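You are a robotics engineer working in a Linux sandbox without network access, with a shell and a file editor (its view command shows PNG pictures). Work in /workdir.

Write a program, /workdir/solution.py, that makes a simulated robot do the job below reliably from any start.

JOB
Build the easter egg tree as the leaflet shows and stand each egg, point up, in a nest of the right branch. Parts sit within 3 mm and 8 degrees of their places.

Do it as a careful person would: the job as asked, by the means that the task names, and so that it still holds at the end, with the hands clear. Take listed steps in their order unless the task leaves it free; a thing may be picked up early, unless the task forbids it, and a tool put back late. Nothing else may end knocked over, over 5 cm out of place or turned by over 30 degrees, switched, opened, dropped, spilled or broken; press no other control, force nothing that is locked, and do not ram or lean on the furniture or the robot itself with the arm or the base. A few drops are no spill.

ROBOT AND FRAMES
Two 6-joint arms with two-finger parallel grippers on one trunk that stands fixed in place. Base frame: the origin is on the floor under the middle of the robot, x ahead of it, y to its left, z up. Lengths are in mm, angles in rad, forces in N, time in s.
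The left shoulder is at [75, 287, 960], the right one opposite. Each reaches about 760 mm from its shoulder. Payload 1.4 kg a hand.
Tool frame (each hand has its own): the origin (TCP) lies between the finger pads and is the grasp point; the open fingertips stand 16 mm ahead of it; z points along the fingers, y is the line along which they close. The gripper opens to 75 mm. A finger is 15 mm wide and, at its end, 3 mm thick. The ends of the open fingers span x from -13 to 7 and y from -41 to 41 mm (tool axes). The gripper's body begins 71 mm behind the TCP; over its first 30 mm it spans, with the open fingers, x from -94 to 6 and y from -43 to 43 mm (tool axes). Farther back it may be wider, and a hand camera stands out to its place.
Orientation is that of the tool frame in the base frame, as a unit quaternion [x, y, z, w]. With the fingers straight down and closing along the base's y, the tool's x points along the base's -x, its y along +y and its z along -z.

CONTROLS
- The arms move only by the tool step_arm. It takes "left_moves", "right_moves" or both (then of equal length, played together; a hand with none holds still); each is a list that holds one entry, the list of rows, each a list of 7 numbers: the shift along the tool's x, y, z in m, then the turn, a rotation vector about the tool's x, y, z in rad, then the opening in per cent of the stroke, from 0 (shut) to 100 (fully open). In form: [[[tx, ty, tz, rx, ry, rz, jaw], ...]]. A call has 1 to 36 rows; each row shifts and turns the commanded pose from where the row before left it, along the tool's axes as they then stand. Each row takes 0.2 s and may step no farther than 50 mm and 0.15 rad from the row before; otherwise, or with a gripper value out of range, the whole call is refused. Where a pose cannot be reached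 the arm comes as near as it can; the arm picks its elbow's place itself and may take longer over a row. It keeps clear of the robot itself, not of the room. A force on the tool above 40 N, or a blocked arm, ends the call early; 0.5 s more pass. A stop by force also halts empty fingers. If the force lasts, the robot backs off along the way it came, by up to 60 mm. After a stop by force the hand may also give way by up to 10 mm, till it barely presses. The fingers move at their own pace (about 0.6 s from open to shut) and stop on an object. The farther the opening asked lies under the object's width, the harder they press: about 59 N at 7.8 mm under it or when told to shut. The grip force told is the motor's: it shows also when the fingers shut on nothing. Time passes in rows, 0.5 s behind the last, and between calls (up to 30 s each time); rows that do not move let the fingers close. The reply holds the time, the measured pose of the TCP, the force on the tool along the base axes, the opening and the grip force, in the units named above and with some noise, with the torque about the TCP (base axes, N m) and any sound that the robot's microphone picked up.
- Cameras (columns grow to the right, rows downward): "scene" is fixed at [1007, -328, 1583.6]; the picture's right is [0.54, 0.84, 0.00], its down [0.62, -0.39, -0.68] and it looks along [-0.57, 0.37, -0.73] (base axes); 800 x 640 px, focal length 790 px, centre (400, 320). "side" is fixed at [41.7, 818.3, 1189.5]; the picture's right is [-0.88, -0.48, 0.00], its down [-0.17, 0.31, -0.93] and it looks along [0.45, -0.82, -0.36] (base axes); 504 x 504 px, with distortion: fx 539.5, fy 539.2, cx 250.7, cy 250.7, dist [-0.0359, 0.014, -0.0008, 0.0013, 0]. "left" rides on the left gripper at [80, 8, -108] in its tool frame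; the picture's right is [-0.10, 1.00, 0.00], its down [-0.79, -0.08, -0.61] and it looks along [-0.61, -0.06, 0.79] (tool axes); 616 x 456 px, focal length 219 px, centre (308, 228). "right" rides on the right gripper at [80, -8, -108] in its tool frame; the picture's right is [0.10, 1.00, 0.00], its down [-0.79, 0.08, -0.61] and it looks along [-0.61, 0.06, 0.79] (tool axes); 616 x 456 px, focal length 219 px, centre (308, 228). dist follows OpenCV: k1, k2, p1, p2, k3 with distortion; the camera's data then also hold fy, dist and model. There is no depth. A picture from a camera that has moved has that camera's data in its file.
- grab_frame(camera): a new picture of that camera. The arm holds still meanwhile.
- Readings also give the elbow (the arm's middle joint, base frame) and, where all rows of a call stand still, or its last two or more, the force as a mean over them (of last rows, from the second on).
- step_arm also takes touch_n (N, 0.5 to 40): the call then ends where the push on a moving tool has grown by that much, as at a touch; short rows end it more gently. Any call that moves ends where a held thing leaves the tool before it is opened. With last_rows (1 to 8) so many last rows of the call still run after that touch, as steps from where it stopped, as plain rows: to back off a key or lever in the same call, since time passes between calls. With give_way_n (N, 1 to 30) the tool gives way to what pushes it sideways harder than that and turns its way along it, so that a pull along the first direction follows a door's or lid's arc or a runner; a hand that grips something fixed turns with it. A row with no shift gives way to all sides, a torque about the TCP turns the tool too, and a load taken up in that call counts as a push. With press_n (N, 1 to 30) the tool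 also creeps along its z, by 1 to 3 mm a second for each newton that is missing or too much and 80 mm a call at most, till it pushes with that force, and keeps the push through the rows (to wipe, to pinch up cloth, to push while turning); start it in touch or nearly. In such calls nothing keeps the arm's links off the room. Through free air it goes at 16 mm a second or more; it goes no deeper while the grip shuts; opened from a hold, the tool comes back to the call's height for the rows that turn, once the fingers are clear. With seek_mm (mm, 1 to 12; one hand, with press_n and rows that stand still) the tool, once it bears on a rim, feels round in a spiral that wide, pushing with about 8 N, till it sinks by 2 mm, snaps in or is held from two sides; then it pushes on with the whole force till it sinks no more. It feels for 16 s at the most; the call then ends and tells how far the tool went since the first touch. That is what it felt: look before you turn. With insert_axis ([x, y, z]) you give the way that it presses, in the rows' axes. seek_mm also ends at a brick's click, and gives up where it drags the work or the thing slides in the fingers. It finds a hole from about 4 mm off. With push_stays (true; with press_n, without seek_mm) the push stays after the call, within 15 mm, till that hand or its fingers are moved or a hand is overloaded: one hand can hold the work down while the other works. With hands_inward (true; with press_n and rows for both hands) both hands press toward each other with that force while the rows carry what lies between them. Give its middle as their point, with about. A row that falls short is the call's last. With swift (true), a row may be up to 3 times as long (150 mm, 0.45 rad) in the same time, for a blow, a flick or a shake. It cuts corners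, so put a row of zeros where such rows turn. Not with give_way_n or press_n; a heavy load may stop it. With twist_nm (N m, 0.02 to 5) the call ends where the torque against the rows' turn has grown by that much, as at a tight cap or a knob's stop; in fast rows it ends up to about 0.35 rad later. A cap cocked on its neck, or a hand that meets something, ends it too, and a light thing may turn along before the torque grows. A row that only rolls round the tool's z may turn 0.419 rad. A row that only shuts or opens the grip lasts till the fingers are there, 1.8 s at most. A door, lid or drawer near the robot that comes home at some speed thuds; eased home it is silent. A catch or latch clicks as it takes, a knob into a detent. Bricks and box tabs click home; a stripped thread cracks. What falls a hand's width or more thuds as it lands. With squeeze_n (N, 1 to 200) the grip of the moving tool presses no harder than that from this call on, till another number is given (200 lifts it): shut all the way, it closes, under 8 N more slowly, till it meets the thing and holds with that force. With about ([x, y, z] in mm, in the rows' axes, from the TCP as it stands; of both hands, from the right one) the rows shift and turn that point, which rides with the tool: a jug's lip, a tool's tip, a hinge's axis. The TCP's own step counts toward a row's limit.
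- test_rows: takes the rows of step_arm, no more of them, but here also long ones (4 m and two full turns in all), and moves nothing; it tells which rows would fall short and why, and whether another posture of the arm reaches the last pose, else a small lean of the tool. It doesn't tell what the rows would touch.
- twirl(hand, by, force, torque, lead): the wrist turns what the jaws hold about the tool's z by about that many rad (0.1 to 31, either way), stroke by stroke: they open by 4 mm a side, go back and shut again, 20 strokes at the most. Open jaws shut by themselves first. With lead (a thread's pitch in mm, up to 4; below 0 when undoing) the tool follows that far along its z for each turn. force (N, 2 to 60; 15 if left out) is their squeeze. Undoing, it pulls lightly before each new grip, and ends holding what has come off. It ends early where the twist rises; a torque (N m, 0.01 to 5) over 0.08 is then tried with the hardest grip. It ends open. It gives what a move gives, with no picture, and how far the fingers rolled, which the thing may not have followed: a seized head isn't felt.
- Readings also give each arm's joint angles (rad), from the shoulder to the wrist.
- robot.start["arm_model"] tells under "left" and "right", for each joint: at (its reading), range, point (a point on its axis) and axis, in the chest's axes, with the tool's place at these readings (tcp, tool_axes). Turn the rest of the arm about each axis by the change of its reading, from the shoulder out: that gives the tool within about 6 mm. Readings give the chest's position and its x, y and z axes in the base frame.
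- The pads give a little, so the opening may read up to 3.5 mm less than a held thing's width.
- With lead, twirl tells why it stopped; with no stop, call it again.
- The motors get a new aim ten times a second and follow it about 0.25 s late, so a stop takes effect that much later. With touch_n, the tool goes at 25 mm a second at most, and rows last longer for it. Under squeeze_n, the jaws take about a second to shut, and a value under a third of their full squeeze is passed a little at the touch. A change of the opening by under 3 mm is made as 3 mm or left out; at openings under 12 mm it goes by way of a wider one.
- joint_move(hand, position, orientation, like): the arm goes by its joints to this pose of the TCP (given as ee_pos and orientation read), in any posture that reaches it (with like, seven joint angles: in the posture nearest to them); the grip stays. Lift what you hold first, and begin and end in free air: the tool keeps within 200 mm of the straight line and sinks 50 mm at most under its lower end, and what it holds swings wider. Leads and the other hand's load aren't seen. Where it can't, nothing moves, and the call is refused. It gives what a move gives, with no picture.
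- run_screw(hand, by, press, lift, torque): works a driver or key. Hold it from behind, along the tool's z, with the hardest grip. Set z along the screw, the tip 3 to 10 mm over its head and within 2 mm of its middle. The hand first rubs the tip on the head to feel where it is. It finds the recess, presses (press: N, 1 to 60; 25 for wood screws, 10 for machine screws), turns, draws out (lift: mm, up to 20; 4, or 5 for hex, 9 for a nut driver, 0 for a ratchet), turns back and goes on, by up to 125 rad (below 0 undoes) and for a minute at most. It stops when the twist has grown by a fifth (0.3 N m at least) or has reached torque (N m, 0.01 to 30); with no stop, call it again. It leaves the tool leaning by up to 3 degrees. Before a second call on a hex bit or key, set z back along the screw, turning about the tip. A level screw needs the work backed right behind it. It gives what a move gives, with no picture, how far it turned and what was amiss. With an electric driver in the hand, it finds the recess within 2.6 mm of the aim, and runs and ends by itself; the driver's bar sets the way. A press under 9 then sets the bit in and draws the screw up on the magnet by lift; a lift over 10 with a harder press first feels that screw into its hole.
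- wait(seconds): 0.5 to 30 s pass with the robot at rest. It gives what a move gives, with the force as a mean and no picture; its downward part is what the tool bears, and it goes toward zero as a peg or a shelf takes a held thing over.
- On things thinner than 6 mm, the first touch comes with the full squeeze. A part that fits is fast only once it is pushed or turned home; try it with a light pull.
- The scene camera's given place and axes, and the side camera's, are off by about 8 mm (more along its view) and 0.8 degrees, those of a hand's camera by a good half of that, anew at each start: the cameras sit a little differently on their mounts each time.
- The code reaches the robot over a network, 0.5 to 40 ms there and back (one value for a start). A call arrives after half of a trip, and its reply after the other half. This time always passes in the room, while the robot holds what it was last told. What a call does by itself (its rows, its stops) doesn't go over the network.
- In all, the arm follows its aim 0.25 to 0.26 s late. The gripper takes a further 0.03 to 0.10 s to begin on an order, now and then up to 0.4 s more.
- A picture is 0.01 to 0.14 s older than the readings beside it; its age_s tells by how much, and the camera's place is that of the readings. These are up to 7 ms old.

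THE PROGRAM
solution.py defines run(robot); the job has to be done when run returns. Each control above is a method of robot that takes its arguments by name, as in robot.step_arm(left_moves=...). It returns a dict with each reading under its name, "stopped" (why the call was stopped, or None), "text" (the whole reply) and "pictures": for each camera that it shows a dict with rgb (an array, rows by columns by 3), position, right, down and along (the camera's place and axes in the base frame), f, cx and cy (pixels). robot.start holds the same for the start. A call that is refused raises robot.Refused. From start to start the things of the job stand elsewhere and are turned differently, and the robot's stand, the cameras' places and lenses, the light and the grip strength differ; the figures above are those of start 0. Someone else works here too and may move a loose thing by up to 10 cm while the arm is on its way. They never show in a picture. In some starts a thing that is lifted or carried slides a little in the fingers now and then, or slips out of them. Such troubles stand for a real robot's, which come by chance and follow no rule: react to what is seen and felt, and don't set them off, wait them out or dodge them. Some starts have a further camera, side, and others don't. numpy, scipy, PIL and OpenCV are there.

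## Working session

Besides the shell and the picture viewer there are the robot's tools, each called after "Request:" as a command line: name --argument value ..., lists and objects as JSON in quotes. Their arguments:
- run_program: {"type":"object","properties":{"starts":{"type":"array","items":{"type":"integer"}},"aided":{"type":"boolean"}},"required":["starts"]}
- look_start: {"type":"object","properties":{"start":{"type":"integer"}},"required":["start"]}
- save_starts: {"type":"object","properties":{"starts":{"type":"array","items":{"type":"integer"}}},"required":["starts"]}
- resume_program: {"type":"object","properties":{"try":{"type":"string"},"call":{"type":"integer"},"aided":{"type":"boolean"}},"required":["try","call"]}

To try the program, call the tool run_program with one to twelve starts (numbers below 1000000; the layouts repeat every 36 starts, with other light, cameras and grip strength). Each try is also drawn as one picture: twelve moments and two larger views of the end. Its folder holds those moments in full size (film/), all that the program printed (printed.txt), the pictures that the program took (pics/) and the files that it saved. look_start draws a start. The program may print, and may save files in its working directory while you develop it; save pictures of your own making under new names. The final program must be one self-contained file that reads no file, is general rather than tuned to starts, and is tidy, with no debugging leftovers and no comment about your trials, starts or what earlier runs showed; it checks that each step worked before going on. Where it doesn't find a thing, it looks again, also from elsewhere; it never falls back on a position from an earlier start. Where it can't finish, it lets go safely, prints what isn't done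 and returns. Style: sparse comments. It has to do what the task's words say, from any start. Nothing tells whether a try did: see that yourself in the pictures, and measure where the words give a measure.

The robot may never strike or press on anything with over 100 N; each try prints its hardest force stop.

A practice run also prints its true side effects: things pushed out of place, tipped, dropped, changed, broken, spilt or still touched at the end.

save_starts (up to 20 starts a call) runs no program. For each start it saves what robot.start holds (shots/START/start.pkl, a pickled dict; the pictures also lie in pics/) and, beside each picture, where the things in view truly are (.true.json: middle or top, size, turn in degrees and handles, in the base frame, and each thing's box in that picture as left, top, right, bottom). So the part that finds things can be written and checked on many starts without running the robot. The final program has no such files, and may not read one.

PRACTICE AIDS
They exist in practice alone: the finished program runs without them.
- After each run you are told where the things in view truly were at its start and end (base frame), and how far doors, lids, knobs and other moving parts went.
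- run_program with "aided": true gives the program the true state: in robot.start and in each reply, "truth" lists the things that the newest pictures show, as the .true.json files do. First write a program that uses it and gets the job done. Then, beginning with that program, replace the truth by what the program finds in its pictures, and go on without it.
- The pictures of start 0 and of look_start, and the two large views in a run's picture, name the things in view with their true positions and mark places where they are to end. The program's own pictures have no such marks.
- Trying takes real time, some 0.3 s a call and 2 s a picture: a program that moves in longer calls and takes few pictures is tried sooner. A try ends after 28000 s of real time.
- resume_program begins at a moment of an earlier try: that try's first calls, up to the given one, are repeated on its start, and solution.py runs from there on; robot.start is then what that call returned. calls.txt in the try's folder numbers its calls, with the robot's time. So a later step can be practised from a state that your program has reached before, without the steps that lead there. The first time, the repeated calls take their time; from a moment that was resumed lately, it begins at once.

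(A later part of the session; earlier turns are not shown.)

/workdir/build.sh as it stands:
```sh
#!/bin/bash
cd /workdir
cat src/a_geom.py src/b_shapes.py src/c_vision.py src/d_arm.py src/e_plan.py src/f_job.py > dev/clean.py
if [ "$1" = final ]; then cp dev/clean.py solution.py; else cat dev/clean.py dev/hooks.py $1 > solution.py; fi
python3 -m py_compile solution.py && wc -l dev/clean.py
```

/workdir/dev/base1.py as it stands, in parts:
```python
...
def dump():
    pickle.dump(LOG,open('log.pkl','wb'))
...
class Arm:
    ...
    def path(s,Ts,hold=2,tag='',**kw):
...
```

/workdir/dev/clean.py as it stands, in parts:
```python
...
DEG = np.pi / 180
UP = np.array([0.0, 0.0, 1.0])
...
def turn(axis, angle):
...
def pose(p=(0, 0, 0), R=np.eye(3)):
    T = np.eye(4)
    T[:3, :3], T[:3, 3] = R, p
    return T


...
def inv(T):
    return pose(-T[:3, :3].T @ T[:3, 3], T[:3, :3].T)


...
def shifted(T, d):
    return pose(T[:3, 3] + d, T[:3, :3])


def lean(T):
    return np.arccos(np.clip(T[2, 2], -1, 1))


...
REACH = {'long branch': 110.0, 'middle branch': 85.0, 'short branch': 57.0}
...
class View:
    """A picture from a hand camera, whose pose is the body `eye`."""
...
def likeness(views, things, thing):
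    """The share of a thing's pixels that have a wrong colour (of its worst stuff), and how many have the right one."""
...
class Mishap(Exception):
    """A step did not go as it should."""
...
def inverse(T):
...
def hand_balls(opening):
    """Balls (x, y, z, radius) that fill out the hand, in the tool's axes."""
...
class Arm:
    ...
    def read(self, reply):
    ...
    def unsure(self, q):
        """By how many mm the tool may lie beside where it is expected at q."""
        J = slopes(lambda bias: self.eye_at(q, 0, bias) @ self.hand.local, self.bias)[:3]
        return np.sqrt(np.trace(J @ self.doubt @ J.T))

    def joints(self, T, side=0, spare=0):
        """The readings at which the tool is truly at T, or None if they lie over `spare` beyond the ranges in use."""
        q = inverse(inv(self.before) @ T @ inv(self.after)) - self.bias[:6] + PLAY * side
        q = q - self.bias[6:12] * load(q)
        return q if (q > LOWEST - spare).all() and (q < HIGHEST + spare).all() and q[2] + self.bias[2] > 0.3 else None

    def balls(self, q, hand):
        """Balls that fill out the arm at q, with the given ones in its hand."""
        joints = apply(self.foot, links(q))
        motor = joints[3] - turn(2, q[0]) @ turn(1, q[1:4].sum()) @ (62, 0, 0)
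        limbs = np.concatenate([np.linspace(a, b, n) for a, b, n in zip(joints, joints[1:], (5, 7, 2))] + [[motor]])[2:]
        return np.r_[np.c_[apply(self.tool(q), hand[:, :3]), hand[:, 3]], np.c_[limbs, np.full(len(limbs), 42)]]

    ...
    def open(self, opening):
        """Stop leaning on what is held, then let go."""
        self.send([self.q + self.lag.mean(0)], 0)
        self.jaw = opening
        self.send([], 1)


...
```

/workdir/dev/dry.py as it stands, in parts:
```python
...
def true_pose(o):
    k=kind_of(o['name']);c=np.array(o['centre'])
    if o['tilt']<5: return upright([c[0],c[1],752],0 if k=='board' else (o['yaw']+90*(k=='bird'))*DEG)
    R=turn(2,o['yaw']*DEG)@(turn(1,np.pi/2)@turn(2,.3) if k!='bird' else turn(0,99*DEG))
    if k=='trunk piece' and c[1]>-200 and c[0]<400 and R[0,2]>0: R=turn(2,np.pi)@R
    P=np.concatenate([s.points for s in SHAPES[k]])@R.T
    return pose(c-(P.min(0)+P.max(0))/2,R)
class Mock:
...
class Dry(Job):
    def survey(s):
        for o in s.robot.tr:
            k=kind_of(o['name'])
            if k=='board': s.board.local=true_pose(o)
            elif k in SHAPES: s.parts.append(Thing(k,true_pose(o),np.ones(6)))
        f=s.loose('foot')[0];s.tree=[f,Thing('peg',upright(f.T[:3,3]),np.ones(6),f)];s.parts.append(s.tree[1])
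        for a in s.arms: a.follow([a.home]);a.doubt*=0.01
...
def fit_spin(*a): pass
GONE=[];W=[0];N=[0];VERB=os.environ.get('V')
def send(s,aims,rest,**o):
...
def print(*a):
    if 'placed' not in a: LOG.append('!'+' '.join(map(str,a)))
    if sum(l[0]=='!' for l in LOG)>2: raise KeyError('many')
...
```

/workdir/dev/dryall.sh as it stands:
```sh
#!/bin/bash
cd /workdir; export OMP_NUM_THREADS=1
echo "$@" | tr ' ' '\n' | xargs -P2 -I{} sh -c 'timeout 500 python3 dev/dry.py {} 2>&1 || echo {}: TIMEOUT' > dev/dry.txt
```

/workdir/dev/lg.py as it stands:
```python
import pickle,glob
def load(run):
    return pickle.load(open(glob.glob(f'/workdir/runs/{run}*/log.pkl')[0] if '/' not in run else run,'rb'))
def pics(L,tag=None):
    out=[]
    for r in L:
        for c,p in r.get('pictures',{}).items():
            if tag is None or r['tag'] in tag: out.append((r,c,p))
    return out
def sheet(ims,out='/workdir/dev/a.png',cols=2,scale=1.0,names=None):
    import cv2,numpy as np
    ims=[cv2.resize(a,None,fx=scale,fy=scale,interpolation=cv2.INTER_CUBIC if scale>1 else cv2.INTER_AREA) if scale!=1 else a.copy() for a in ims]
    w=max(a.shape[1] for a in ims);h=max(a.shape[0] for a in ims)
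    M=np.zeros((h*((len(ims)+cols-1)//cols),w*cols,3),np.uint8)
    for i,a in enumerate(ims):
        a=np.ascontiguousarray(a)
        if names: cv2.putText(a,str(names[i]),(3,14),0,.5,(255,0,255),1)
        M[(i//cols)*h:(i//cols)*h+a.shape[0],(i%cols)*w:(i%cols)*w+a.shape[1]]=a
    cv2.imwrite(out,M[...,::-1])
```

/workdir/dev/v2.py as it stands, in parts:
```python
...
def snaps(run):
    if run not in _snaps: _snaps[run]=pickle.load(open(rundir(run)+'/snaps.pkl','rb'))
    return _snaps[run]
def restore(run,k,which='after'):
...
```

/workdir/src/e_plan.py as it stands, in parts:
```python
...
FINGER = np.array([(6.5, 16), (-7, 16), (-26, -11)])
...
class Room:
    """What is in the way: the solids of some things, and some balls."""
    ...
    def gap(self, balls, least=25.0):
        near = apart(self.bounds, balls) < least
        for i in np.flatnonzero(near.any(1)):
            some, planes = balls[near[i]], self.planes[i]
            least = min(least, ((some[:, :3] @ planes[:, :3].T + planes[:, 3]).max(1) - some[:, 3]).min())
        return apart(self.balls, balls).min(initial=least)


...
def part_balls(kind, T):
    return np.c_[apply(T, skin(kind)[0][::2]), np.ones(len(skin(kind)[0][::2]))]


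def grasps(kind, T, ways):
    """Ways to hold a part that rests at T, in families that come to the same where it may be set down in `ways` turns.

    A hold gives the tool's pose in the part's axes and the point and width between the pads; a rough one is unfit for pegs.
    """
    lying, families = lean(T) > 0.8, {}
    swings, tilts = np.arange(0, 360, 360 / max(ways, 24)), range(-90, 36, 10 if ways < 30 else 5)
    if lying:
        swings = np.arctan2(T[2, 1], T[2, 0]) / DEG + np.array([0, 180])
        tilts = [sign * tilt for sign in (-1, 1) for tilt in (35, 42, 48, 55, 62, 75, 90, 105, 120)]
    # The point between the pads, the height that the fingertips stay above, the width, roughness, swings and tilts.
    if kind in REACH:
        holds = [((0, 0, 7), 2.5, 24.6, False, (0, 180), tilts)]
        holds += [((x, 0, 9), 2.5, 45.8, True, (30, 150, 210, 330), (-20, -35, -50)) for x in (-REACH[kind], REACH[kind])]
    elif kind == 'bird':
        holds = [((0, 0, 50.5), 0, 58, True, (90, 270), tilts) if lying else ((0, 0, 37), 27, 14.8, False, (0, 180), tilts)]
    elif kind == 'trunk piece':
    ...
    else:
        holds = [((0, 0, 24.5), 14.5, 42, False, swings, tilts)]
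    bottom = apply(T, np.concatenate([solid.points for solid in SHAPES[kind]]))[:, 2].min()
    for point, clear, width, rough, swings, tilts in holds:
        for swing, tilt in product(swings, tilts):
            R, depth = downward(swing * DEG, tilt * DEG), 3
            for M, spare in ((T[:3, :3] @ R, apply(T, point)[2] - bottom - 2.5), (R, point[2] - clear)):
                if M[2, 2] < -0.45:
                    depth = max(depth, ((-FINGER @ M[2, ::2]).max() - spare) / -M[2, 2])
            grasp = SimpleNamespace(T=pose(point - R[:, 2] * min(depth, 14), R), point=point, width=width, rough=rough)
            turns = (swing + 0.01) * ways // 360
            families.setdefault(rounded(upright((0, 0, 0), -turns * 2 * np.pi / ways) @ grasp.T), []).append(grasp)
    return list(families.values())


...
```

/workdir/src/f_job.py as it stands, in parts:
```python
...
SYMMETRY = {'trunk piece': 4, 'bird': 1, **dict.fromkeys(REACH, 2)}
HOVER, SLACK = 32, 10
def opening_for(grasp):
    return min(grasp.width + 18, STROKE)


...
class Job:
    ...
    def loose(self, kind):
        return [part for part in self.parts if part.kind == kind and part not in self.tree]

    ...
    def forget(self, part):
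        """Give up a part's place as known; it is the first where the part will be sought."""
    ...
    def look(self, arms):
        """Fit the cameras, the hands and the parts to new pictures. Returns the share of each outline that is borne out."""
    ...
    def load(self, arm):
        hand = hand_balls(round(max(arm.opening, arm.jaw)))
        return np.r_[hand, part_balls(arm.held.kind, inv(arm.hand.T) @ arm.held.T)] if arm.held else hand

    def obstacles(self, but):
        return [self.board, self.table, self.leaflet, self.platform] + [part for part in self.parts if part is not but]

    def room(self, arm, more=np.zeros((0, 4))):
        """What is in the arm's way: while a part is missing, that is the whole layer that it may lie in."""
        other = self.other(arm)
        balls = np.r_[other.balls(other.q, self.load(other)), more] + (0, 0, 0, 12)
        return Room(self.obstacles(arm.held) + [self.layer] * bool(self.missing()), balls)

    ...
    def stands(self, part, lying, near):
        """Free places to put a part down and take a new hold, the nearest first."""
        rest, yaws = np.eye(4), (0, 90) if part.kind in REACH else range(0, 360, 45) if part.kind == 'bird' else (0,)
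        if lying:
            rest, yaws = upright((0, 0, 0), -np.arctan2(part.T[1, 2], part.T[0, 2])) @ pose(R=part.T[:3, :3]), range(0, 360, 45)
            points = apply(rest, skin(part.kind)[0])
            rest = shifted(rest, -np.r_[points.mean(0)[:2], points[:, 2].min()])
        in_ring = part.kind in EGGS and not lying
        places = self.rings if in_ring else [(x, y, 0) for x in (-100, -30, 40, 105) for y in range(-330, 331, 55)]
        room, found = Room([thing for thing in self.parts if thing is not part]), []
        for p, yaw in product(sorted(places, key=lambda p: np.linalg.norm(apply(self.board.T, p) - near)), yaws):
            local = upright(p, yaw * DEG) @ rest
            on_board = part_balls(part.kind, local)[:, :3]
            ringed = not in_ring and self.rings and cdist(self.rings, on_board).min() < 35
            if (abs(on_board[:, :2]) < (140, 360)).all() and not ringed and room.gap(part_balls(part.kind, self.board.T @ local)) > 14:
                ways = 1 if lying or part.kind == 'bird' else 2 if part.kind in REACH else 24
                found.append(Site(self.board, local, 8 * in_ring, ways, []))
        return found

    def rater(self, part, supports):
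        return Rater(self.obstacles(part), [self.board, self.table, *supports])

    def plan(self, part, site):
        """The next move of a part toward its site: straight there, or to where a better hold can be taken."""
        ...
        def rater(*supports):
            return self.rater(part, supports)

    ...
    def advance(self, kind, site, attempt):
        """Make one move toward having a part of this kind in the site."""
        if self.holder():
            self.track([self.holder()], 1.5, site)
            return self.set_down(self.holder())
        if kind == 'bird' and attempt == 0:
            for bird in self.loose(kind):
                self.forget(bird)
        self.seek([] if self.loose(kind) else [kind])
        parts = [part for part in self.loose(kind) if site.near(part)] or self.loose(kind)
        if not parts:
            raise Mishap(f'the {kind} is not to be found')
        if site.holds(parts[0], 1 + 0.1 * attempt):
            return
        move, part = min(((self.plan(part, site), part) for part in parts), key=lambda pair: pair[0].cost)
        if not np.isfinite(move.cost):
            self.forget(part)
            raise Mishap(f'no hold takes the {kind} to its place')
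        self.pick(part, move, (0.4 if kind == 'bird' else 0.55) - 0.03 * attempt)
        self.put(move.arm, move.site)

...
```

```bash
cd /workdir && cat > dev/d5.py <<'EOF'
import sys
sys.argv=sys.argv[:1]+sys.argv[1:]
src=open('/workdir/dev/dry.py').read().split("if __name__")[0];exec(src)
import builtins;P=builtins.print
st,kind=int(sys.argv[1]),sys.argv[2]
LOG=[];j=Dry(Mock(st));j.survey()
for part in j.loose(kind):
    P(kind,part.T[:3,3],part.T[:3,2],part.T[:3,0]);r=j.rater(part,[])
    for fam in grasps(kind,part.T,SYMMETRY[kind]):
        for g in fam:
            for arm in j.arms:
                T=part.T@g.T;c=r(arm,T,opening_for(g),HOVER)
                if kind in REACH and not g.rough or kind=='trunk piece' and lean(part.T)<.5: continue
                q=inverse(inv(arm.before)@T@inv(arm.after));why=''
                if not np.isfinite(c):
                    if arm.joints(T) is None: why='ik %s'%np.round(q,2).tolist()
                    elif arm.joints(shifted(T,UP*HOVER)) is None: why='ik up'
                    else:
                        b=arm.balls(arm.joints(T),hand_balls(opening_for(g)))
                        why='hit '+' '.join('%s:%.0f'%(t.kind,Room([t]).gap(b)) for t in j.obstacles(part) if Room([t]).gap(b)<4)
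                if len(sys.argv)>3 and arm.name[0]!=sys.argv[3]: continue
                if why.startswith('ik') and abs(T[2,2])<.3: continue
                P(arm.name[0],'z',np.round(T[:3,2],2).tolist(),'x',np.round(T[:3,0],1).tolist(),'local z %.2f'%g.T[2,2],'%.1f'%c,why)
EOF
python3 dev/d5.py 14 'long branch' l | head -26; python3 dev/d5.py 2 bird r
```

```text
long branch [620. 185. 752.] [0. 0. 1.] [ 0. -1.  0.]
l z [0.17, -0.3, -0.94] x [-0.5, 0.8, -0.3] local z -0.94 inf ik [0.02, 1.46, 0.24, 1.26, 0.3, 1.04]
l z [-0.17, 0.3, -0.94] x [0.5, -0.8, -0.3] local z -0.94 inf ik [-0.4, 1.48, 0.24, 1.7, -0.21, -2.53]
l z [0.29, -0.5, -0.82] x [-0.4, 0.7, -0.6] local z -0.82 0.4 
l z [-0.29, 0.5, -0.82] x [0.4, -0.7, -0.6] local z -0.82 inf ik [-0.44, 1.52, 0.24, 1.91, -0.33, -2.63]
l z [0.38, -0.66, -0.64] x [-0.3, 0.6, -0.8] local z -0.64 1.0 
l z [-0.38, 0.66, -0.64] x [0.3, -0.6, -0.8] local z -0.64 inf ik [-0.48, 1.57, 0.24, 2.12, -0.42, -2.75]
l z [0.17, 0.3, -0.94] x [-0.5, -0.8, -0.3] local z -0.94 inf ik [-0.04, 1.46, 0.24, 1.27, -0.31, -1.06]
l z [-0.17, -0.3, -0.94] x [0.5, 0.8, -0.3] local z -0.94 inf ik [-0.35, 1.47, 0.24, 1.49, 0.34, 1.75]
l z [0.29, 0.5, -0.82] x [-0.4, -0.7, -0.6] local z -0.82 0.6 
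l z [-0.29, -0.5, -0.82] x [0.4, 0.7, -0.6] local z -0.82 inf ik [-0.27, 1.5, 0.24, 1.58, 0.59, 1.87]
l z [0.38, 0.66, -0.64] x [-0.3, -0.6, -0.8] local z -0.64 inf hit board:3 middle branch:-2
l z [-0.38, -0.66, -0.64] x [0.3, 0.6, -0.8] local z -0.64 inf ik [-0.21, 1.54, 0.24, 1.72, 0.82, 2.04]
l z [-0.17, 0.3, -0.94] x [0.5, -0.8, -0.3] local z -0.94 inf ik [-0.04, 1.47, 0.24, 1.62, -0.29, -2.16]
l z [0.17, -0.3, -0.94] x [-0.5, 0.8, -0.3] local z -0.94 inf ik [-0.36, 1.47, 0.24, 1.15, 0.22, 0.66]
l z [-0.29, 0.5, -0.82] x [0.4, -0.7, -0.6] local z -0.82 inf ik [-0.11, 1.5, 0.24, 1.79, -0.48, -2.3]
l z [0.29, -0.5, -0.82] x [-0.4, 0.7, -0.6] local z -0.82 0.7 
l z [-0.38, 0.66, -0.64] x [0.3, -0.6, -0.8] local z -0.64 inf ik [-0.16, 1.56, 0.24, 1.99, -0.64, -2.47]
l z [0.38, -0.66, -0.64] x [-0.3, 0.6, -0.8] local z -0.64 inf hit board:3 middle branch:-2
l z [-0.17, -0.3, -0.94] x [0.5, 0.8, -0.3] local z -0.94 inf ik [0.02, 1.47, 0.24, 1.62, 0.3, 2.14]
l z [0.17, 0.3, -0.94] x [-0.5, -0.8, -0.3] local z -0.94 inf ik [-0.41, 1.47, 0.24, 1.39, -0.35, -1.45]
l z [-0.29, -0.5, -0.82] x [0.4, 0.7, -0.6] local z -0.82 inf ik [0.09, 1.5, 0.24, 1.78, 0.49, 2.28]
l z [0.29, 0.5, -0.82] x [-0.4, -0.7, -0.6] local z -0.82 inf ik [-0.49, 1.49, 0.24, 1.39, -0.61, -1.53]
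l z [-0.38, -0.66, -0.64] x [0.3, 0.6, -0.8] local z -0.64 inf ik [0.15, 1.56, 0.24, 1.98, 0.64, 2.46]
l z [0.38, 0.66, -0.64] x [-0.3, -0.6, -0.8] local z -0.64 inf ik [-0.56, 1.53, 0.24, 1.42, -0.87, -1.63]
bird [ 340.5 -371.3  753.7] [ 1.  -0.1 -0.2] [0.1 1.  0. ]
r z [-0.72, 0.06, 0.69] x [-0.7, 0.1, -0.7] local z -0.82 inf ik [-0.18, 2.16, 0.24, 3.08, 0.07, -3.08]
r z [-0.63, 0.05, 0.78] x [-0.8, 0.1, -0.6] local z -0.74 inf ik [-0.18, 2.21, 0.24, 3.15, 0.06, -3.07]
r z [-0.54, 0.05, 0.84] x [-0.8, 0.1, -0.5] local z -0.67 inf ik [-0.19, 2.25, 0.24, 3.22, 0.05, -3.06]
r z [-0.44, 0.04, 0.9] x [-0.9, 0.1, -0.4] local z -0.57 inf ik [-0.19, 2.3, 0.24, 3.29, 0.05, -3.05]
r z [-0.32, 0.03, 0.95] x [-0.9, 0.1, -0.3] local z -0.47 inf ik [-0.19, 2.35, 0.24, 3.37, 0.03, -3.04]
r z [-0.1, 0.01, 0.99] x [-1.0, 0.1, -0.1] local z -0.26 inf ik [-0.2, 2.43, 0.24, 3.51, 0.01, -3.03]
r z [0.16, -0.01, 0.99] x [-1.0, 0.1, 0.2] local z -0.00 inf ik [-0.22, 2.53, 0.24, -2.61, -0.02, -3.01]
r z [0.41, -0.04, 0.91] x [-0.9, 0.1, 0.4] local z 0.26 inf ik [-0.24, 2.62, 0.24, -2.45, -0.06, -3.0]
r z [0.63, -0.05, 0.78] x [-0.8, 0.1, 0.6] local z 0.50 inf ik [-0.26, 2.32, 1.04, -2.68, -0.11, -3.0]
r z [-0.9, 0.08, -0.44] x [0.4, -0.0, -0.9] local z -0.82 inf ik [-0.19, 1.7, 0.24, 2.32, 0.09, 3.1]
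r z [-0.84, 0.07, -0.54] x [0.5, -0.0, -0.8] local z -0.74 inf ik [-0.19, 1.48, 0.59, 2.07, 0.08, 3.09]
r z [-0.77, 0.07, -0.63] x [0.6, -0.1, -0.8] local z -0.67 inf ik [-0.19, 1.29, 0.9, 1.84, 0.08, 3.08]
r z [-0.69, 0.06, -0.72] x [0.7, -0.1, -0.7] local z -0.57 inf ik [-0.2, 1.12, 1.16, 1.62, 0.08, 3.06]
r z [-0.6, 0.05, -0.8] x [0.8, -0.1, -0.6] local z -0.47 inf ik [-0.2, 0.98, 1.37, 1.43, 0.07, 3.05]
r z [-0.41, 0.04, -0.91] x [0.9, -0.1, -0.4] local z -0.26 inf ik [-0.21, 0.76, 1.71, 1.08, 0.05, 3.03]
r z [-0.16, 0.01, -0.99] x [1.0, -0.1, -0.2] local z -0.00 inf ik [-0.23, 0.56, 2.06, 0.68, 0.02, 3.0]
r z [0.1, -0.01, -0.99] x [1.0, -0.1, 0.1] local z 0.26 inf ik [-0.26, 0.43, 2.36, 0.25, -0.02, 2.97]
r z [0.36, -0.03, -0.93] x [0.9, -0.1, 0.4] local z 0.50 inf ik [-0.29, 0.4, 2.63, -0.25, -0.07, 2.96]
r z [-0.9, 0.08, -0.44] x [-0.4, 0.0, 0.9] local z -0.82 inf ik [-0.18, 1.83, 0.24, 2.19, 0.08, -0.04]
r z [-0.84, 0.07, -0.54] x [-0.5, 0.0, 0.8] local z -0.74 inf ik [-0.18, 1.77, 0.24, 2.12, 0.08, -0.05]
r z [-0.77, 0.07, -0.63] x [-0.6, 0.1, 0.8] local z -0.67 inf ik [-0.18, 1.73, 0.24, 2.06, 0.07, -0.06]
r z [-0.69, 0.06, -0.72] x [-0.7, 0.1, 0.7] local z -0.57 inf ik [-0.18, 1.69, 0.24, 1.98, 0.07, -0.07]
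r z [-0.6, 0.05, -0.8] x [-0.8, 0.1, 0.6] local z -0.47 inf ik [-0.18, 1.46, 0.62, 1.7, 0.06, -0.08]
r z [-0.41, 0.04, -0.91] x [-0.9, 0.1, 0.4] local z -0.26 inf hit fixture:-0
r z [-0.16, 0.01, -0.99] x [-1.0, 0.1, 0.2] local z -0.00 inf hit fixture:-0
r z [0.1, -0.01, -0.99] x [-1.0, 0.1, -0.1] local z 0.26 inf hit fixture:-0
r z [0.36, -0.03, -0.93] x [-0.9, 0.1, -0.4] local z 0.50 inf hit fixture:-0
r z [-0.72, 0.06, 0.69] x [0.7, -0.1, 0.7] local z -0.82 inf ik [-0.2, 2.3, 0.24, 2.94, 0.08, 0.08]
r z [-0.63, 0.05, 0.78] x [0.8, -0.1, 0.6] local z -0.74 inf ik [-0.2, 2.35, 0.24, 3.02, 0.07, 0.09]
r z [-0.54, 0.05, 0.84] x [0.8, -0.1, 0.5] local z -0.67 inf ik [-0.21, 2.39, 0.24, 3.08, 0.06, 0.1]
r z [-0.44, 0.04, 0.9] x [0.9, -0.1, 0.4] local z -0.57 inf ik [-0.21, 2.44, 0.24, 3.16, 0.05, 0.11]
r z [-0.32, 0.03, 0.95] x [0.9, -0.1, 0.3] local z -0.47 inf ik [-0.22, 2.48, 0.24, 3.23, 0.04, 0.13]
r z [-0.1, 0.01, 0.99] x [1.0, -0.1, 0.1] local z -0.26 inf ik [-0.24, 2.56, 0.24, 3.38, 0.02, 0.15]
r z [0.16, -0.01, 0.99] x [1.0, -0.1, -0.2] local z -0.00 inf ik [-0.26, 2.47, 0.62, -2.93, -0.03, 0.17]
r z [0.41, -0.04, 0.91] x [0.9, -0.1, -0.4] local z 0.26 inf ik [-0.29, 2.26, 1.21, -3.06, -0.08, 0.19]
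r z [0.63, -0.05, 0.78] x [0.8, -0.1, -0.6] local z 0.50 inf ik [-0.32, 2.13, 1.61, -3.08, -0.15, 0.18]
```

```bash
cd /workdir && python3 - <<'EOF'
import json,glob
for s in (2,7,38,43,16,4,11):
    T={}
    for f in glob.glob(f'shots/{s}/pics/*.true.json'):
        for t in json.load(open(f))['things']:
            if t['tilt']>5 or 'board' in t['name']: T[t['name']]={k:v for k,v in t.items() if k not in('box','name','handles')}
    print(s,T)
EOF
python3 dev/d5.py 16 'trunk piece' r | awk '/trunk piece \[/ || !/ik \[/' | head -30; ls shots | wc -l
```

```text
2 {'wooden bird': {'centre': [370.0, -376.0, 752.0], 'size': [27.0, 60.0, 59.0], 'yaw': 85.0, 'tilt': 99, 'foot_top_z': [734.0, 770.0]}, 'pale work board': {'centre': [420.0, 60.0, 750.0], 'size': [740.0, 300.0, 20.0], 'yaw': -90.0, 'tilt': 0, 'foot_top_z': [740.0, 760.0]}}
7 {'wooden bird': {'centre': [462.0, -365.0, 752.0], 'size': [27.0, 60.0, 59.0], 'yaw': -93.0, 'tilt': 99, 'foot_top_z': [734.0, 770.0]}, 'pale work board': {'centre': [470.0, 60.0, 750.0], 'size': [740.0, 300.0, 20.0], 'yaw': -90.0, 'tilt': 0, 'foot_top_z': [740.0, 760.0]}}
38 {}
43 {}
16 {'trunk piece': {'centre': [234.0, 58.0, 753.0], 'size': [27.0, 27.0, 62.0], 'yaw': 71.0, 'tilt': 94, 'foot_top_z': [735.0, 772.0]}, 'pale work board': {'centre': [420.0, 110.0, 750.0], 'size': [740.0, 300.0, 20.0], 'yaw': -90.0, 'tilt': 0, 'foot_top_z': [740.0, 760.0]}}
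4 {'trunk piece': {'centre': [498.0, -359.0, 753.0], 'size': [27.0, 27.0, 62.0], 'yaw': 96.0, 'tilt': 90, 'foot_top_z': [740.0, 767.0]}, 'pale work board': {'centre': [520.0, 60.0, 750.0], 'size': [740.0, 300.0, 20.0], 'yaw': -90.0, 'tilt': 0, 'foot_top_z': [740.0, 760.0]}}
11 {'trunk piece': {'centre': [281.0, 94.0, 754.0], 'size': [27.0, 27.0, 62.0], 'yaw': -86.0, 'tilt': 90, 'foot_top_z': [735.0, 772.0]}, 'pale work board': {'centre': [470.0, 160.0, 750.0], 'size': [740.0, 300.0, 20.0], 'yaw': -90.0, 'tilt': 0, 'foot_top_z': [740.0, 760.0]}}
trunk piece [241.3  86.4 753. ] [-0.3 -0.9  0. ] [ 0.3 -0.1 -1. ]
r z [0.27, 0.77, -0.57] x [-0.2, -0.5, -0.8] local z -0.82 inf hit fixture:-4 fixture:-33
r z [0.24, 0.7, -0.67] x [-0.2, -0.6, -0.7] local z -0.74 inf hit fixture:2 fixture:-24
r z [0.22, 0.63, -0.74] x [-0.2, -0.7, -0.7] local z -0.67 inf hit fixture:2 fixture:-15
r z [0.19, 0.54, -0.82] x [-0.3, -0.8, -0.6] local z -0.57 inf hit fixture:2 fixture:-14
r z [0.15, 0.44, -0.88] x [-0.3, -0.8, -0.5] local z -0.47 inf hit fixture:2 fixture:-21
r z [0.08, 0.24, -0.97] x [-0.3, -0.9, -0.3] local z -0.26 inf hit fixture:2 fixture:-14
r z [-0.0, 0.0, -1.0] x [-0.3, -0.9, 0.0] local z -0.00 inf hit fixture:2 fixture:-5
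r z [-0.08, -0.24, -0.97] x [-0.3, -0.9, 0.3] local z 0.26 inf hit fixture:2 fixture:2
trunk piece [340. -77. 752.] [0. 0. 1.] [ 0. -1.  0.]
trunk piece [308.  17. 752.] [0. 0. 1.] [ 0.3 -1.   0. ]
36
```

```bash
cd /workdir && python3 - <<'EOF'
def edit(p,*pairs):
    s=open(p).read()
    for a,b in pairs:
        assert a in s,a
        s=s.replace(a,b,1)
    open(p,'w').write(s)
edit('dev/dry.py',("    return pose(c-(P.min(0)+P.max(0))/2,R)","    if FLIP: R=turn(2,FLIP*DEG)@R;P=P@turn(2,FLIP*DEG).T\n    t=c-(P.min(0)+P.max(0))/2;t[2]=(740 if c[2]<760 else 752)-P[:,2].min()\n    return pose(t,R)"),("GONE=[];","FLIP=float(os.environ.get('FLIP',0));GONE=[];"))
edit('src/e_plan.py',("swings = np.arctan2(T[2, 1], T[2, 0]) / DEG + np.array([0, 180])","swings = np.arctan2(T[2, 1], T[2, 0]) / DEG + np.array([0, 180, -15, 15, 165, 195])"),
("depth = max(depth, ((-FINGER @ M[2, ::2]).max() - spare) / -M[2, 2])","depth = max(depth, ((-FINGER @ M[2, ::2]).max() + abs(M[2, 1]) * (width / 2 + 12) - spare) / -M[2, 2])"),
("            grasp = SimpleNamespace(T=pose(point - R[:, 2] * min(depth, 14), R), point=point, width=width, rough=rough)\n","            grasp = SimpleNamespace(T=pose(point - R[:, 2] * min(depth, 14), R), point=point, width=width, rough=rough)\n"))
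edit('src/f_job.py',("""        places = self.rings if in_ring else [(x, y, 0) for x in (-100, -30, 40, 105) for y in range(-330, 331, 55)]
""","""        rows = [(x, 0) for x in (-100, -30, 40, 105)] + [(-195, -12)] * int(self.board.T[0, 3] > 480 and part.kind in REACH)
        places = self.rings if in_ring else [(x, y, z) for x, z in rows for y in range(-330, 331, 55)]
"""),("""            on_board = part_balls(part.kind, local)[:, :3]
            ringed = not in_ring and self.rings and cdist(self.rings, on_board).min() < 35
            if (abs(on_board[:, :2]) < (140, 360)).all() and not ringed and room.gap(part_balls(part.kind, self.board.T @ local)) > 14:
""","""            points = part_balls(part.kind, local)[:, :3]
            ringed = not in_ring and self.rings and cdist(self.rings, points).min() < 35
            level = (points[:, 0] < -160).all() if p[2] else (abs(points[:, :2]) < (140, 360)).all()
            if level and not ringed and room.gap(part_balls(part.kind, self.board.T @ local)) > 14:
"""))
EOF
./build.sh && export OMP_NUM_THREADS=1 && (timeout 500 python3 dev/dry.py 14 17 7 & timeout 500 python3 dev/dry.py 2 16; wait)
```

```text
1692 dev/clean.py
14: picks 5 sim 139s pics 68 cpu 32s | !no hold takes the trunk piece to its place | !no hold takes the trunk piece to its place | !no hold takes the trunk piece to its place | FAIL 'many'
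2: picks 15 sim 484s pics 188 cpu 58s | bird r c27* t-75 rough | watch True 351
17: picks 17 sim 524s pics 213 cpu 79s | 
16: picks 15 sim 508s pics 187 cpu 108s | trunk r c27* t75
7: picks 16 sim 515s pics 202 cpu 74s | bird r c12* t55 rough
```

```bash
cd /workdir && export OMP_NUM_THREADS=1; V=1 python3 dev/dry.py 14; python3 dev/d5.py 14 'trunk piece' | grep 'trunk piece \['; python3 - <<'EOF'
import json,glob
for s in range(36):
    T={}
    for f in glob.glob(f'/workdir/shots/{s}/pics/*.true.json'):
        for t in json.load(open(f))['things']:
            T[tuple(t['centre'])]=t
    b=next(t['centre'] for t in T.values() if 'board' in t['name'])
    print(s,b[:2],[(t['name'][:2],int(t['centre'][0]),int(t['centre'][1]),int(t['centre'][2]),t['tilt'],int(t['yaw'])) for t in T.values() if ('trunk' in t['name'] or 'bird' in t['name'] or 'short' in t['name']) and (t['centre'][0]-b[0],t['centre'][1]-b[1]) not in [(-80,-125),(-80,-187),(-80,-249),(-80,-320),(-60,225)]],len(T))
EOF
```

```text
14: picks 5 sim 139s pics 68 cpu 32s | trunk r c1 t-20 | long l c9* t-35 rough | long r c2 t-40 | trunk r c1 t-30 | middle l c2 t-40 | !no hold takes the trunk piece to its place | !no hold takes the trunk piece to its place | !no hold takes the trunk piece to its place | FAIL 'many'
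trunk piece [ 417. -101.  752.] [0. 0. 1.] [ 0.9 -0.4  0. ]
trunk piece [ 440. -227.  752.] [0. 0. 1.] [ 0. -1.  0.]
trunk piece [ 583. -130.  752.] [0. 0. 1.] [-0.9  0.3  0. ]
0 [420.0, 60.0] [('tr', 317, -25, 783, 0, 142)] 15
1 [470.0, 10.0] [('tr', 372, -49, 783, 0, 93), ('tr', 324, -83, 783, 0, -68), ('sh', 350, 228, 760, 0, -69)] 15
2 [420.0, 60.0] [('tr', 291, 6, 783, 0, 87), ('sh', 320, 274, 760, 0, 29), ('wo', 370, -376, 752, 99, 85)] 15
3 [470.0, 110.0] [('tr', 343, 17, 783, 0, -84)] 15
4 [520.0, 60.0] [('tr', 327, -74, 754, 90, 73), ('tr', 498, -359, 753, 90, 96)] 15
5 [470.0, 10.0] [('tr', 335, -36, 783, 0, -164), ('tr', 339, -84, 783, 0, -22), ('sh', 352, 229, 760, 0, -65)] 15
6 [520.0, 60.0] [('tr', 414, -13, 783, 0, -32)] 15
7 [470.0, 60.0] [('wo', 462, -365, 752, 99, -93)] 15
8 [470.0, -40.0] [('tr', 349, -109, 783, 0, -179)] 15
9 [470.0, 110.0] [('tr', 339, 28, 783, 0, -44), ('tr', 310, -318, 754, 90, -170)] 15
10 [420.0, 60.0] [('tr', 283, 14, 783, 0, -159), ('sh', 330, 274, 760, 0, -84)] 15
11 [470.0, 160.0] [('tr', 281, 94, 754, 90, -86)] 15
12 [470.0, 10.0] [('tr', 326, -44, 783, 0, 173), ('tr', 435, -404, 753, 90, 90), ('tr', 349, -416, 753, 93, -5)] 15
13 [420.0, 10.0] [('tr', 285, -38, 783, 0, -52), ('tr', 359, -421, 753, 94, -173), ('tr', 467, -410, 754, 90, -180)] 15
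14 [520.0, -40.0] [('tr', 417, -101, 783, 0, -25), ('tr', 583, -130, 783, 0, 161)] 15
15 [370.0, 160.0] [('tr', 242, 76, 783, 0, 77), ('sh', 295, 389, 760, 0, -102)] 15
16 [420.0, 110.0] [('tr', 234, 58, 753, 94, 71), ('tr', 308, 17, 783, 0, -72), ('sh', 276, 339, 760, 0, 77)] 15
17 [520.0, 60.0] [('tr', 408, -2, 783, 0, -65)] 15
18 [520.0, 110.0] [('tr', 420, 14, 783, 0, -14), ('sh', 416, 326, 760, 0, -145)] 15
19 [420.0, -40.0] [('tr', 284, -87, 783, 0, -67)] 15
20 [520.0, 110.0] [('tr', 400, 11, 783, 0, 85), ('tr', 501, -310, 754, 90, -177), ('sh', 431, 333, 760, 0, 133)] 15
21 [420.0, 160.0] [('tr', 298, -262, 753, 90, -88)] 15
22 [470.0, 60.0] [('tr', 349, 3, 783, 0, -67), ('sh', 387, 286, 760, 0, 116)] 15
23 [470.0, 10.0] [('tr', 347, -82, 783, 0, -10), ('tr', 474, -421, 753, 94, 171), ('sh', 385, 224, 760, 0, 102)] 15
24 [470.0, 10.0] [('tr', 308, -412, 753, 90, -172), ('tr', 358, -42, 783, 0, 95)] 15
25 [520.0, 60.0] [('tr', 403, -3, 783, 0, 120)] 15
26 [370.0, 60.0] [('tr', 273, -4, 783, 0, -176)] 15
27 [370.0, 160.0] [('tr', 231, 108, 783, 0, -71), ('tr', 257, -258, 753, 90, -82), ('tr', 331, -261, 753, 90, -174), ('sh', 246, 374, 760, 0, -147)] 16
28 [370.0, 110.0] [('tr', 225, 27, 783, 0, -60)] 15
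29 [470.0, -40.0] [('tr', 359, -133, 783, 0, -71), ('tr', 539, -135, 783, 0, -134), ('sh', 376, 188, 760, 0, 130)] 15
30 [520.0, 60.0] [('tr', 423, -351, 753, 90, 90), ('sh', 419, 284, 760, 0, 154), ('wo', 385, -11, 782, 0, -68)] 15
31 [470.0, -40.0] [('tr', 373, -89, 783, 0, -52), ('tr', 321, -471, 753, 94, 12)] 15
32 [420.0, 160.0] [('tr', 294, 81, 783, 0, 155)] 15
33 [470.0, -40.0] [('tr', 371, -117, 783, 0, 9), ('tr', 357, -468, 754, 90, -5)] 15
34 [370.0, 160.0] [('tr', 263, 115, 783, 0, -164)] 16
35 [370.0, 10.0] [('tr', 257, -70, 783, 0, 57), ('tr', 411, -406, 754, 90, -7)] 15
```

```bash
cd /workdir && cat > dev/ed.py <<'EOF'
def edit(p,*pairs):
    p='/workdir/'+p;s=open(p).read()
    for a,b in pairs:
        assert s.count(a)>=1,a
        s=s.replace(a,b,1)
    open(p,'w').write(s)
EOF
python3 - <<'EOF'
import sys;sys.path.insert(0,'/workdir/dev')
from ed import edit
edit('src/f_job.py',("""        move, part = min(((self.plan(part, site), part) for part in parts), key=lambda pair: pair[0].cost)
        if not np.isfinite(move.cost):
            self.forget(part)
            raise Mishap(f'no hold takes the {kind} to its place')
""","""        # What is near the foot goes first: the branches will hang over it.
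        for part in sorted(parts, key=lambda part: np.linalg.norm((part.T - self.tree[0].T)[:2, 3])):
            move = self.plan(part, site)
            if np.isfinite(move.cost):
                break
        else:
            self.forget(part)
            raise Mishap(f'no hold takes the {kind} to its place')
"""))
EOF
./build.sh; (dev/dryall.sh $(seq 0 35) &) ; sleep 575; cat dev/dry.txt
```

```text
1696 dev/clean.py
0: picks 14 sim 459s pics 181 cpu 44s | watch True 333
1: picks 15 sim 493s pics 196 cpu 53s | watch True 310 | watch True 360
3: picks 14 sim 462s pics 186 cpu 42s | watch True 309
2: picks 15 sim 485s pics 187 cpu 53s | bird r c27* t-75 rough
5: picks 15 sim 493s pics 196 cpu 52s | watch True 301 | watch True 310 | watch True 360
4: picks 17 sim 533s pics 213 cpu 54s | 
6: picks 17 sim 516s pics 213 cpu 52s | 
7: picks 16 sim 516s pics 202 cpu 54s | bird r c12* t55 rough
8: picks 14 sim 497s pics 185 cpu 43s | watch True 334 | watch True 327
9: picks 15 sim 484s pics 191 cpu 63s | trunk r c22* t90
10: picks 14 sim 456s pics 181 cpu 39s | 
11: picks 14 sim 459s pics 185 cpu 41s | watch True 310
12: picks 15 sim 513s pics 196 cpu 52s | watch True 300 | watch True 310 | watch True 360
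13: picks 15 sim 516s pics 191 cpu 51s | watch True 310 | watch True 360
14: picks 16 sim 481s pics 202 cpu 45s | 
15: picks 14 sim 471s pics 180 cpu 37s | watch True 355 | watch True 319
16: picks 15 sim 497s pics 187 cpu 57s | trunk l c24* t75
17: picks 17 sim 521s pics 213 cpu 54s | 
18: picks 15 sim 474s pics 191 cpu 47s | blue r c14* t-30
19: picks 13 sim 442s pics 174 cpu 43s | 
21: picks 13 sim 459s pics 177 cpu 35s | watch True 350
20: picks 16 sim 491s pics 197 cpu 53s | blue r c14* t-30
```

```bash
cd /workdir && cat > dev/t40.py <<'EOF'
exec(open('/workdir/dev/v2.py').read())
_loc=View.locate;M=[]
def loc(s,*a):
    m=_loc(s,*a);M.append(m);return m
View.locate=loc
_al=View.align;A=[0]
def al(s,*a): A[0]+=1;return _al(s,*a)
View.align=al
rows=[];W=[]
for s,n in {0:76,3:130,13:20,15:110,27:170,8:30,6:36,20:60}.items():
    run=f'009_start{s}';last={}
    for k in range(1,min(n,len(snaps(run)))):
        if 'before' not in snaps(run)[k]: continue
        job,arms=restore(run,k,'before');new=[a for a in arms if a.name not in last or np.linalg.norm(a.q-last[a.name])>0.3]
        if not new: continue
        for a in arms: last[a.name]=a.q
        old,oa=restore(run,k);M.clear();A[0]=0;h0=[a.hand.T for a in arms];un=[a.unsure(a.q) for a in arms];t=time.process_time()
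        seen=job.look(arms);t=time.process_time()-t
        d=[np.linalg.norm((a.hand.T-b.hand.T)[:3,3]) for a,b in zip(arms,oa)];e=[np.linalg.norm((a.hand.T-b)[:3,3]) for a,b in zip(arms,h0)]
        L=[(p.kind,*likeness(job.views,job.things,p),seen[p]) for p in job.parts if p.kind!='peg']
        W+=[(s,k,*l) for l in L]
        for x in zip(M,un,e): rows.append((*x,t/len(arms),A[0]))
        if min(M)<0.15 or max(d)>2 or max(l[1] for l in L)>0.35: print(s,k,'merit',np.array(M),'aligns',A[0],'vs old',np.array(d),'moved',np.array(e),['%s %.2f/%d/%.2f'%l for l in L if l[1]>0.35],flush=True)
rows=np.array(rows);print(np.percentile(rows,[1,5,25,50,75,95,99],axis=0))
for lo,hi in((0,3),(3,4),(4,5),(5,7),(7,10),(10,99)):
    k=(rows[:,1]>=lo)&(rows[:,1]<hi);print(lo,hi,k.sum(),np.percentile(rows[k,2],[50,90,100]) if k.any() else '')
pickle.dump(W,open('/tmp/W.pkl','wb'))
EOF
sleep 330; tail -14 dev/dry.txt
```

```text
20: picks 16 sim 491s pics 197 cpu 53s | blue r c14* t-30
22: picks 14 sim 479s pics 186 cpu 49s | 
23: picks 15 sim 503s pics 196 cpu 56s | watch True 309 | watch True 360
25: picks 17 sim 519s pics 213 cpu 55s | 
24: picks 16 sim 525s pics 202 cpu 76s | trunk r c22* t90 | watch True 309 | watch True 359
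26: picks 14 sim 467s pics 180 cpu 48s | watch True 333
27: picks 15 sim 502s pics 186 cpu 70s | trunk r c28* t75 | watch True 356 | watch True 342 | watch True 319
28: picks 14 sim 471s pics 180 cpu 43s | watch True 351 | watch True 319 | watch True 308
29: picks 14 sim 464s pics 185 cpu 43s | watch True 327
30: picks 17 sim 528s pics 213 cpu 62s | 
31: picks 14 sim 487s pics 185 cpu 51s | watch True 326
32: picks 13 sim 446s pics 177 cpu 44s | watch True 348 | watch True 310
33: picks 14 sim 502s pics 185 cpu 52s | watch True 333 | watch True 326
34: picks 14 sim 478s pics 180 cpu 44s | watch True 356 | watch True 319
```

```bash
cd /workdir && export OMP_NUM_THREADS=1; tail -1 dev/dry.txt; timeout 570 python3 dev/t40.py 2>&1 | cut -c1-200
```

```text
34: picks 14 sim 478s pics 180 cpu 44s | watch True 356 | watch True 319
0 1 merit [0.54] aligns 0 vs old [0.03] moved [9.65] ['trunk piece 0.41/666/0.70']
0 16 merit [0.67 0.61] aligns 0 vs old [0.07 0.06] moved [5.67 4.43] ['red egg 0.36/0/0.00']
0 41 merit [0.63] aligns 0 vs old [0.02] moved [2.79] ['yellow egg 0.36/105/0.86']
0 46 merit [0.67 0.72] aligns 0 vs old [0.02 0.03] moved [0.57 2.72] ['bird 0.37/991/0.77']
0 52 merit [0.74] aligns 0 vs old [0.11] moved [0.52] ['foot 0.36/220/0.79']
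0 55 merit [0.74 0.63] aligns 0 vs old [0.12 0.21] moved [1.87 0.27] ['short branch 0.60/12042/0.87', 'bird 0.37/495/0.88']
0 62 merit [0.5] aligns 0 vs old [0.04] moved [1.73] ['red egg 0.67/44/1.00']
0 65 merit [0.58] aligns 0 vs old [0.01] moved [1.08] ['red egg 0.63/233/0.89', 'yellow egg 0.40/899/0.90', 'yellow egg 0.41/523/1.00']
0 68 merit [0.58] aligns 0 vs old [0.02] moved [1.75] ['red egg 0.58/375/0.96']
3 101 merit [0.54] aligns 0 vs old [0.05] moved [1.56] ['short branch 0.66/10891/0.93']
3 104 merit [0.68 0.74] aligns 0 vs old [0.06 0.07] moved [3.07 7.67] ['short branch 0.74/13025/0.88']
3 110 merit [0.66 0.75] aligns 0 vs old [0.02 0.01] moved [0.87 0.09] ['trunk piece 0.54/370/0.84']
3 112 merit [0.41] aligns 1 vs old [27.] moved [28.41] ['middle branch 0.43/165/0.74']
3 113 merit [0.24] aligns 2 vs old [22.33] moved [21.17] ['blue egg 0.94/0/0.60']
3 114 merit [0.43] aligns 2 vs old [7.94] moved [9.64] ['long branch 0.49/1491/0.83']
3 115 merit [0.49] aligns 1 vs old [18.53] moved [18.06] ['long branch 0.71/116/0.82', 'short branch 0.42/29/0.84', 'trunk piece 0.44/67/1.00']
3 116 merit [0.22] aligns 2 vs old [22.09] moved [22.25] ['red egg 0.91/0/0.32', 'bird 0.51/2899/0.57']
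3 117 merit [0.42] aligns 1 vs old [6.8] moved [7.37] ['yellow egg 0.52/0/0.25']
3 118 merit [0.44] aligns 2 vs old [22.95] moved [23.26] ['long branch 0.53/223/0.89']
3 119 merit [0.17] aligns 2 vs old [20.58] moved [21.18] ['foot 0.49/353/0.42', 'middle branch 0.64/140/0.41', 'trunk piece 0.65/0/0.17', 'trunk piece 0.70/0/0.20', 'red egg 0.89/7/0.24']
3 120 merit [0.28] aligns 2 vs old [2.84] moved [12.96] ['short branch 0.57/554/0.82', 'red egg 0.83/0/0.50', 'blue egg 0.95/0/0.56', 'yellow egg 0.95/0/0.46']
3 121 merit [0.42] aligns 1 vs old [1.65] moved [4.92] ['short branch 0.38/97/0.90', 'red egg 0.36/46/0.40', 'blue egg 0.62/2/0.67', 'red egg 0.89/0/0.40', 'blue egg 0.59/0/0.10', 'yellow egg 0.53/0/0
3 122 merit [0.61] aligns 0 vs old [0.02] moved [0.83] ['yellow egg 0.35/65/0.62', 'blue egg 0.36/97/1.00', 'red egg 0.38/0/0.33']
3 123 merit [0.45] aligns 0 vs old [0.01] moved [1.56] ['short branch 0.69/720/0.88', 'blue egg 0.71/0/1.00', 'red egg 0.88/0/0.25', 'blue egg 0.69/0/0.10', 'yellow egg 0.55/0/0.75']
3 124 merit [0.57] aligns 0 vs old [0.02] moved [1.63] ['trunk piece 0.37/394/0.97']
3 125 merit [0.36] aligns 2 vs old [1.9] moved [5.06] ['short branch 0.42/197/0.88', 'trunk piece 0.39/151/0.92', 'red egg 0.90/79/0.55']
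3 127 merit [0.58] aligns 0 vs old [0.01] moved [0.75] ['middle branch 0.35/601/0.91', 'short branch 0.62/458/0.85']
3 128 merit [0.55] aligns 0 vs old [0.03] moved [0.55] ['trunk piece 0.52/0/0.91', 'trunk piece 0.43/79/0.93', 'blue egg 0.39/4/0.00', 'yellow egg 0.48/54/0.46']
3 129 merit [0.06] aligns 2 vs old [14.29] moved [14.28] []
13 1 merit [0.39] aligns 2 vs old [0.02] moved [12.35] ['yellow egg 0.36/648/0.46', 'trunk piece 0.71/105/0.57']
13 2 merit [0.63] aligns 0 vs old [0.08] moved [8.77] ['middle branch 0.57/0/0.57']
15 1 merit [0.49] aligns 0 vs old [0.1] moved [7.17] ['short branch 0.42/128/0.57', 'trunk piece 0.39/684/0.70']
15 34 merit [0.75 0.57] aligns 0 vs old [0.01 0.02] moved [2.08 2.  ] ['short branch 0.61/415/0.66']
15 62 merit [0.53] aligns 0 vs old [0.02] moved [2.53] ['yellow egg 0.39/475/0.80']
15 63 merit [0.33] aligns 2 vs old [0.03] moved [3.65] ['long branch 0.36/701/0.82', 'bird 0.49/3266/0.60']
15 67 merit [0.58] aligns 0 vs old [0.02] moved [1.5] ['red egg 0.39/168/1.00', 'bird 0.52/4656/0.64']
15 70 merit [0.63] aligns 0 vs old [0.04] moved [0.98] ['red egg 0.47/0/0.00']
15 71 merit [0.56] aligns 0 vs old [0.02] moved [1.9] ['middle branch 0.39/302/0.71']
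15 73 merit [0.43] aligns 0 vs old [0.15] moved [1.44] ['long branch 0.83/383/0.77']
15 84 merit [0.65] aligns 0 vs old [0.05] moved [2.99] ['middle branch 0.36/375/0.80']
15 93 merit [0.67] aligns 0 vs old [0.05] moved [1.24] ['yellow egg 0.40/437/0.85', 'yellow egg 0.82/0/0.50']
15 99 merit [0.71 0.55] aligns 0 vs old [0.06 0.23] moved [0.46 2.75] ['yellow egg 0.52/114/1.00']
27 1 merit [0.46] aligns 0 vs old [0.08] moved [11.21] ['short branch 0.44/98/0.64']
27 8 merit [0.73 0.46] aligns 0 vs old [0.04 0.03] moved [3.29 5.66] ['long branch 0.40/502/0.80']
27 16 merit [0.67] aligns 0 vs old [0.08] moved [4.36] ['foot 0.56/0/0.39']
27 25 merit [0.48] aligns 1 vs old [11.27] moved [11.01] ['bird 0.60/3716/0.57']
27 27 merit [0.32] aligns 2 vs old [6.78] moved [8.23] ['trunk piece 0.98/0/0.09', 'bird 0.58/3967/0.47']
27 28 merit [0.53] aligns 0 vs old [0.05] moved [2.29] ['trunk piece 0.46/299/0.86']
27 35 merit [0.43 0.6 ] aligns 1 vs old [0.13 0.13] moved [14.91  3.37] ['yellow egg 0.37/23/1.00']
27 47 merit [0.54 0.39] aligns 2 vs old [0.07 0.04] moved [2.85 5.22] ['short branch 0.78/332/0.79']
27 53 merit [0.54] aligns 1 vs old [0.03] moved [9.23] ['bird 0.41/3537/0.55']
27 59 merit [0.49 0.71] aligns 0 vs old [0.1  0.05] moved [11.4   0.63] ['trunk piece 0.40/7/0.67']
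27 76 merit [0.69] aligns 0 vs old [0.01] moved [3.86] ['trunk piece 0.37/85/0.88']
27 77 merit [0.46] aligns 0 vs old [0.06] moved [2.06] ['bird 0.44/3261/0.70']
27 80 merit [0.58] aligns 0 vs old [0.01] moved [3.8] ['bird 0.49/4391/0.68']
27 83 merit [0.47] aligns 0 vs old [0.6] moved [2.74] ['long branch 0.69/587/0.79', 'middle branch 0.38/411/0.92', 'trunk piece 0.50/0/0.88']
27 87 merit [0.64 0.62] aligns 0 vs old [0.   0.02] moved [4.11 1.82] ['trunk piece 0.50/12/0.84']
27 91 merit [0.64 0.62] aligns 1 vs old [0.01 0.  ] moved [0.91 0.37] ['trunk piece 0.47/34/0.83']
27 108 merit [0.79 0.52] aligns 0 vs old [0.06 0.28] moved [2.36 4.83] ['yellow egg 0.35/239/0.75']
27 124 merit [-0.11] aligns 2 vs old [0.66] moved [1.07] ['foot 0.95/0/0.48', 'middle branch 0.60/4186/0.62', 'bird 0.91/6019/0.17']
27 128 merit [0.45 0.6 ] aligns 0 vs old [0.25 1.12] moved [0.99 1.17] ['yellow egg 0.52/0/0.58']
27 135 merit [0.5] aligns 0 vs old [0.04] moved [2.17] ['middle branch 0.41/390/0.85']
27 136 merit [0.55] aligns 0 vs old [0.05] moved [0.88] ['yellow egg 0.46/611/0.75']
27 157 merit [0.69 0.65] aligns 0 vs old [0.04 0.13] moved [2.35 2.78] ['middle branch 0.40/3183/0.88', 'bird 0.36/3085/0.73']
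27 162 merit [0.64] aligns 0 vs old [0.1] moved [0.58] ['yellow egg 0.53/864/0.85', 'trunk piece 0.36/47/0.87', 'bird 0.51/2561/0.40']
27 165 merit [0.65 0.42] aligns 0 vs old [0.44 0.41] moved [0.86 0.96] ['bird 0.51/2059/0.62']
8 3 merit [0.33] aligns 2 vs old [1.32] moved [4.91] ['yellow egg 0.35/1450/0.37']
8 8 merit [0.55 0.57] aligns 0 vs old [0.18 0.57] moved [ 6.4  14.67] ['middle branch 0.54/329/0.88', 'short branch 0.68/675/0.79', 'red egg 0.40/0/1.00', 'yellow egg 0.51/82/0.62']
8 16 merit [0.51 0.57] aligns 0 vs old [0.05 0.01] moved [1.47 0.22] ['middle branch 0.41/73/0.73', 'short branch 0.67/720/0.78', 'yellow egg 0.54/70/0.62']
8 17 merit [0.6] aligns 2 vs old [35.87] moved [35.85] ['yellow egg 0.38/3/0.14', 'yellow egg 0.39/0/0.71']
8 18 merit [0.45] aligns 2 vs old [7.35] moved [19.68] []
8 23 merit [0.42] aligns 2 vs old [23.64] moved [26.12] ['blue egg 0.49/0/1.00', 'yellow egg 0.39/0/0.00', 'yellow egg 0.38/0/0.43']
8 24 merit [0.39] aligns 2 vs old [15.95] moved [17.44] []
8 25 merit [-0.23] aligns 2 vs old [16.75] moved [18.58] ['red egg 0.51/150/0.67', 'blue egg 0.41/0/0.57', 'blue egg 0.47/0/0.62', 'trunk piece 0.62/88/0.29', 'middle branch 0.37/3295/0.35', 'long bra
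8 27 merit [0.19] aligns 2 vs old [3.19] moved [6.32] ['short branch 0.76/1410/0.31']
8 28 merit [0.24] aligns 2 vs old [23.8] moved [25.14] ['foot 0.48/119/0.67', 'red egg 0.60/111/0.38', 'blue egg 0.39/15/0.22', 'blue egg 0.35/0/0.67', 'yellow egg 0.44/0/0.14', 'trunk piece 0.46/0/0.
8 29 merit [0.4] aligns 2 vs old [18.84] moved [19.72] ['blue egg 0.44/44/0.50']
20 1 merit [0.45] aligns 0 vs old [0.03] moved [7.32] ['short branch 0.37/155/0.64']
20 37 merit [0.6] aligns 0 vs old [0.02] moved [2.1] ['yellow egg 0.44/247/0.56']
[[ 0.05  0.25  0.21  0.19  0.  ]
 [ 0.32  1.63  0.52  0.21  0.  ]
 [ 0.49  3.4   1.32  0.26  0.  ]
 [ 0.58  4.47  2.53  0.28  0.  ]
 [ 0.66  6.48  5.67  0.32  0.  ]
 [ 0.75  8.48 18.8   0.86  2.  ]
 [ 0.81 10.05 26.21  0.99  2.  ]]
0 3 29 [ 0.91  2.34 21.18]
3 4 57 [ 2.06  5.29 23.26]
4 5 29 [ 2.46 18.81 28.41]
5 7 47 [ 3.33 15.65 35.85]
7 10 32 [ 5.67 10.53 14.91]
10 99 3 [14.67 14.93 15.  ]
```

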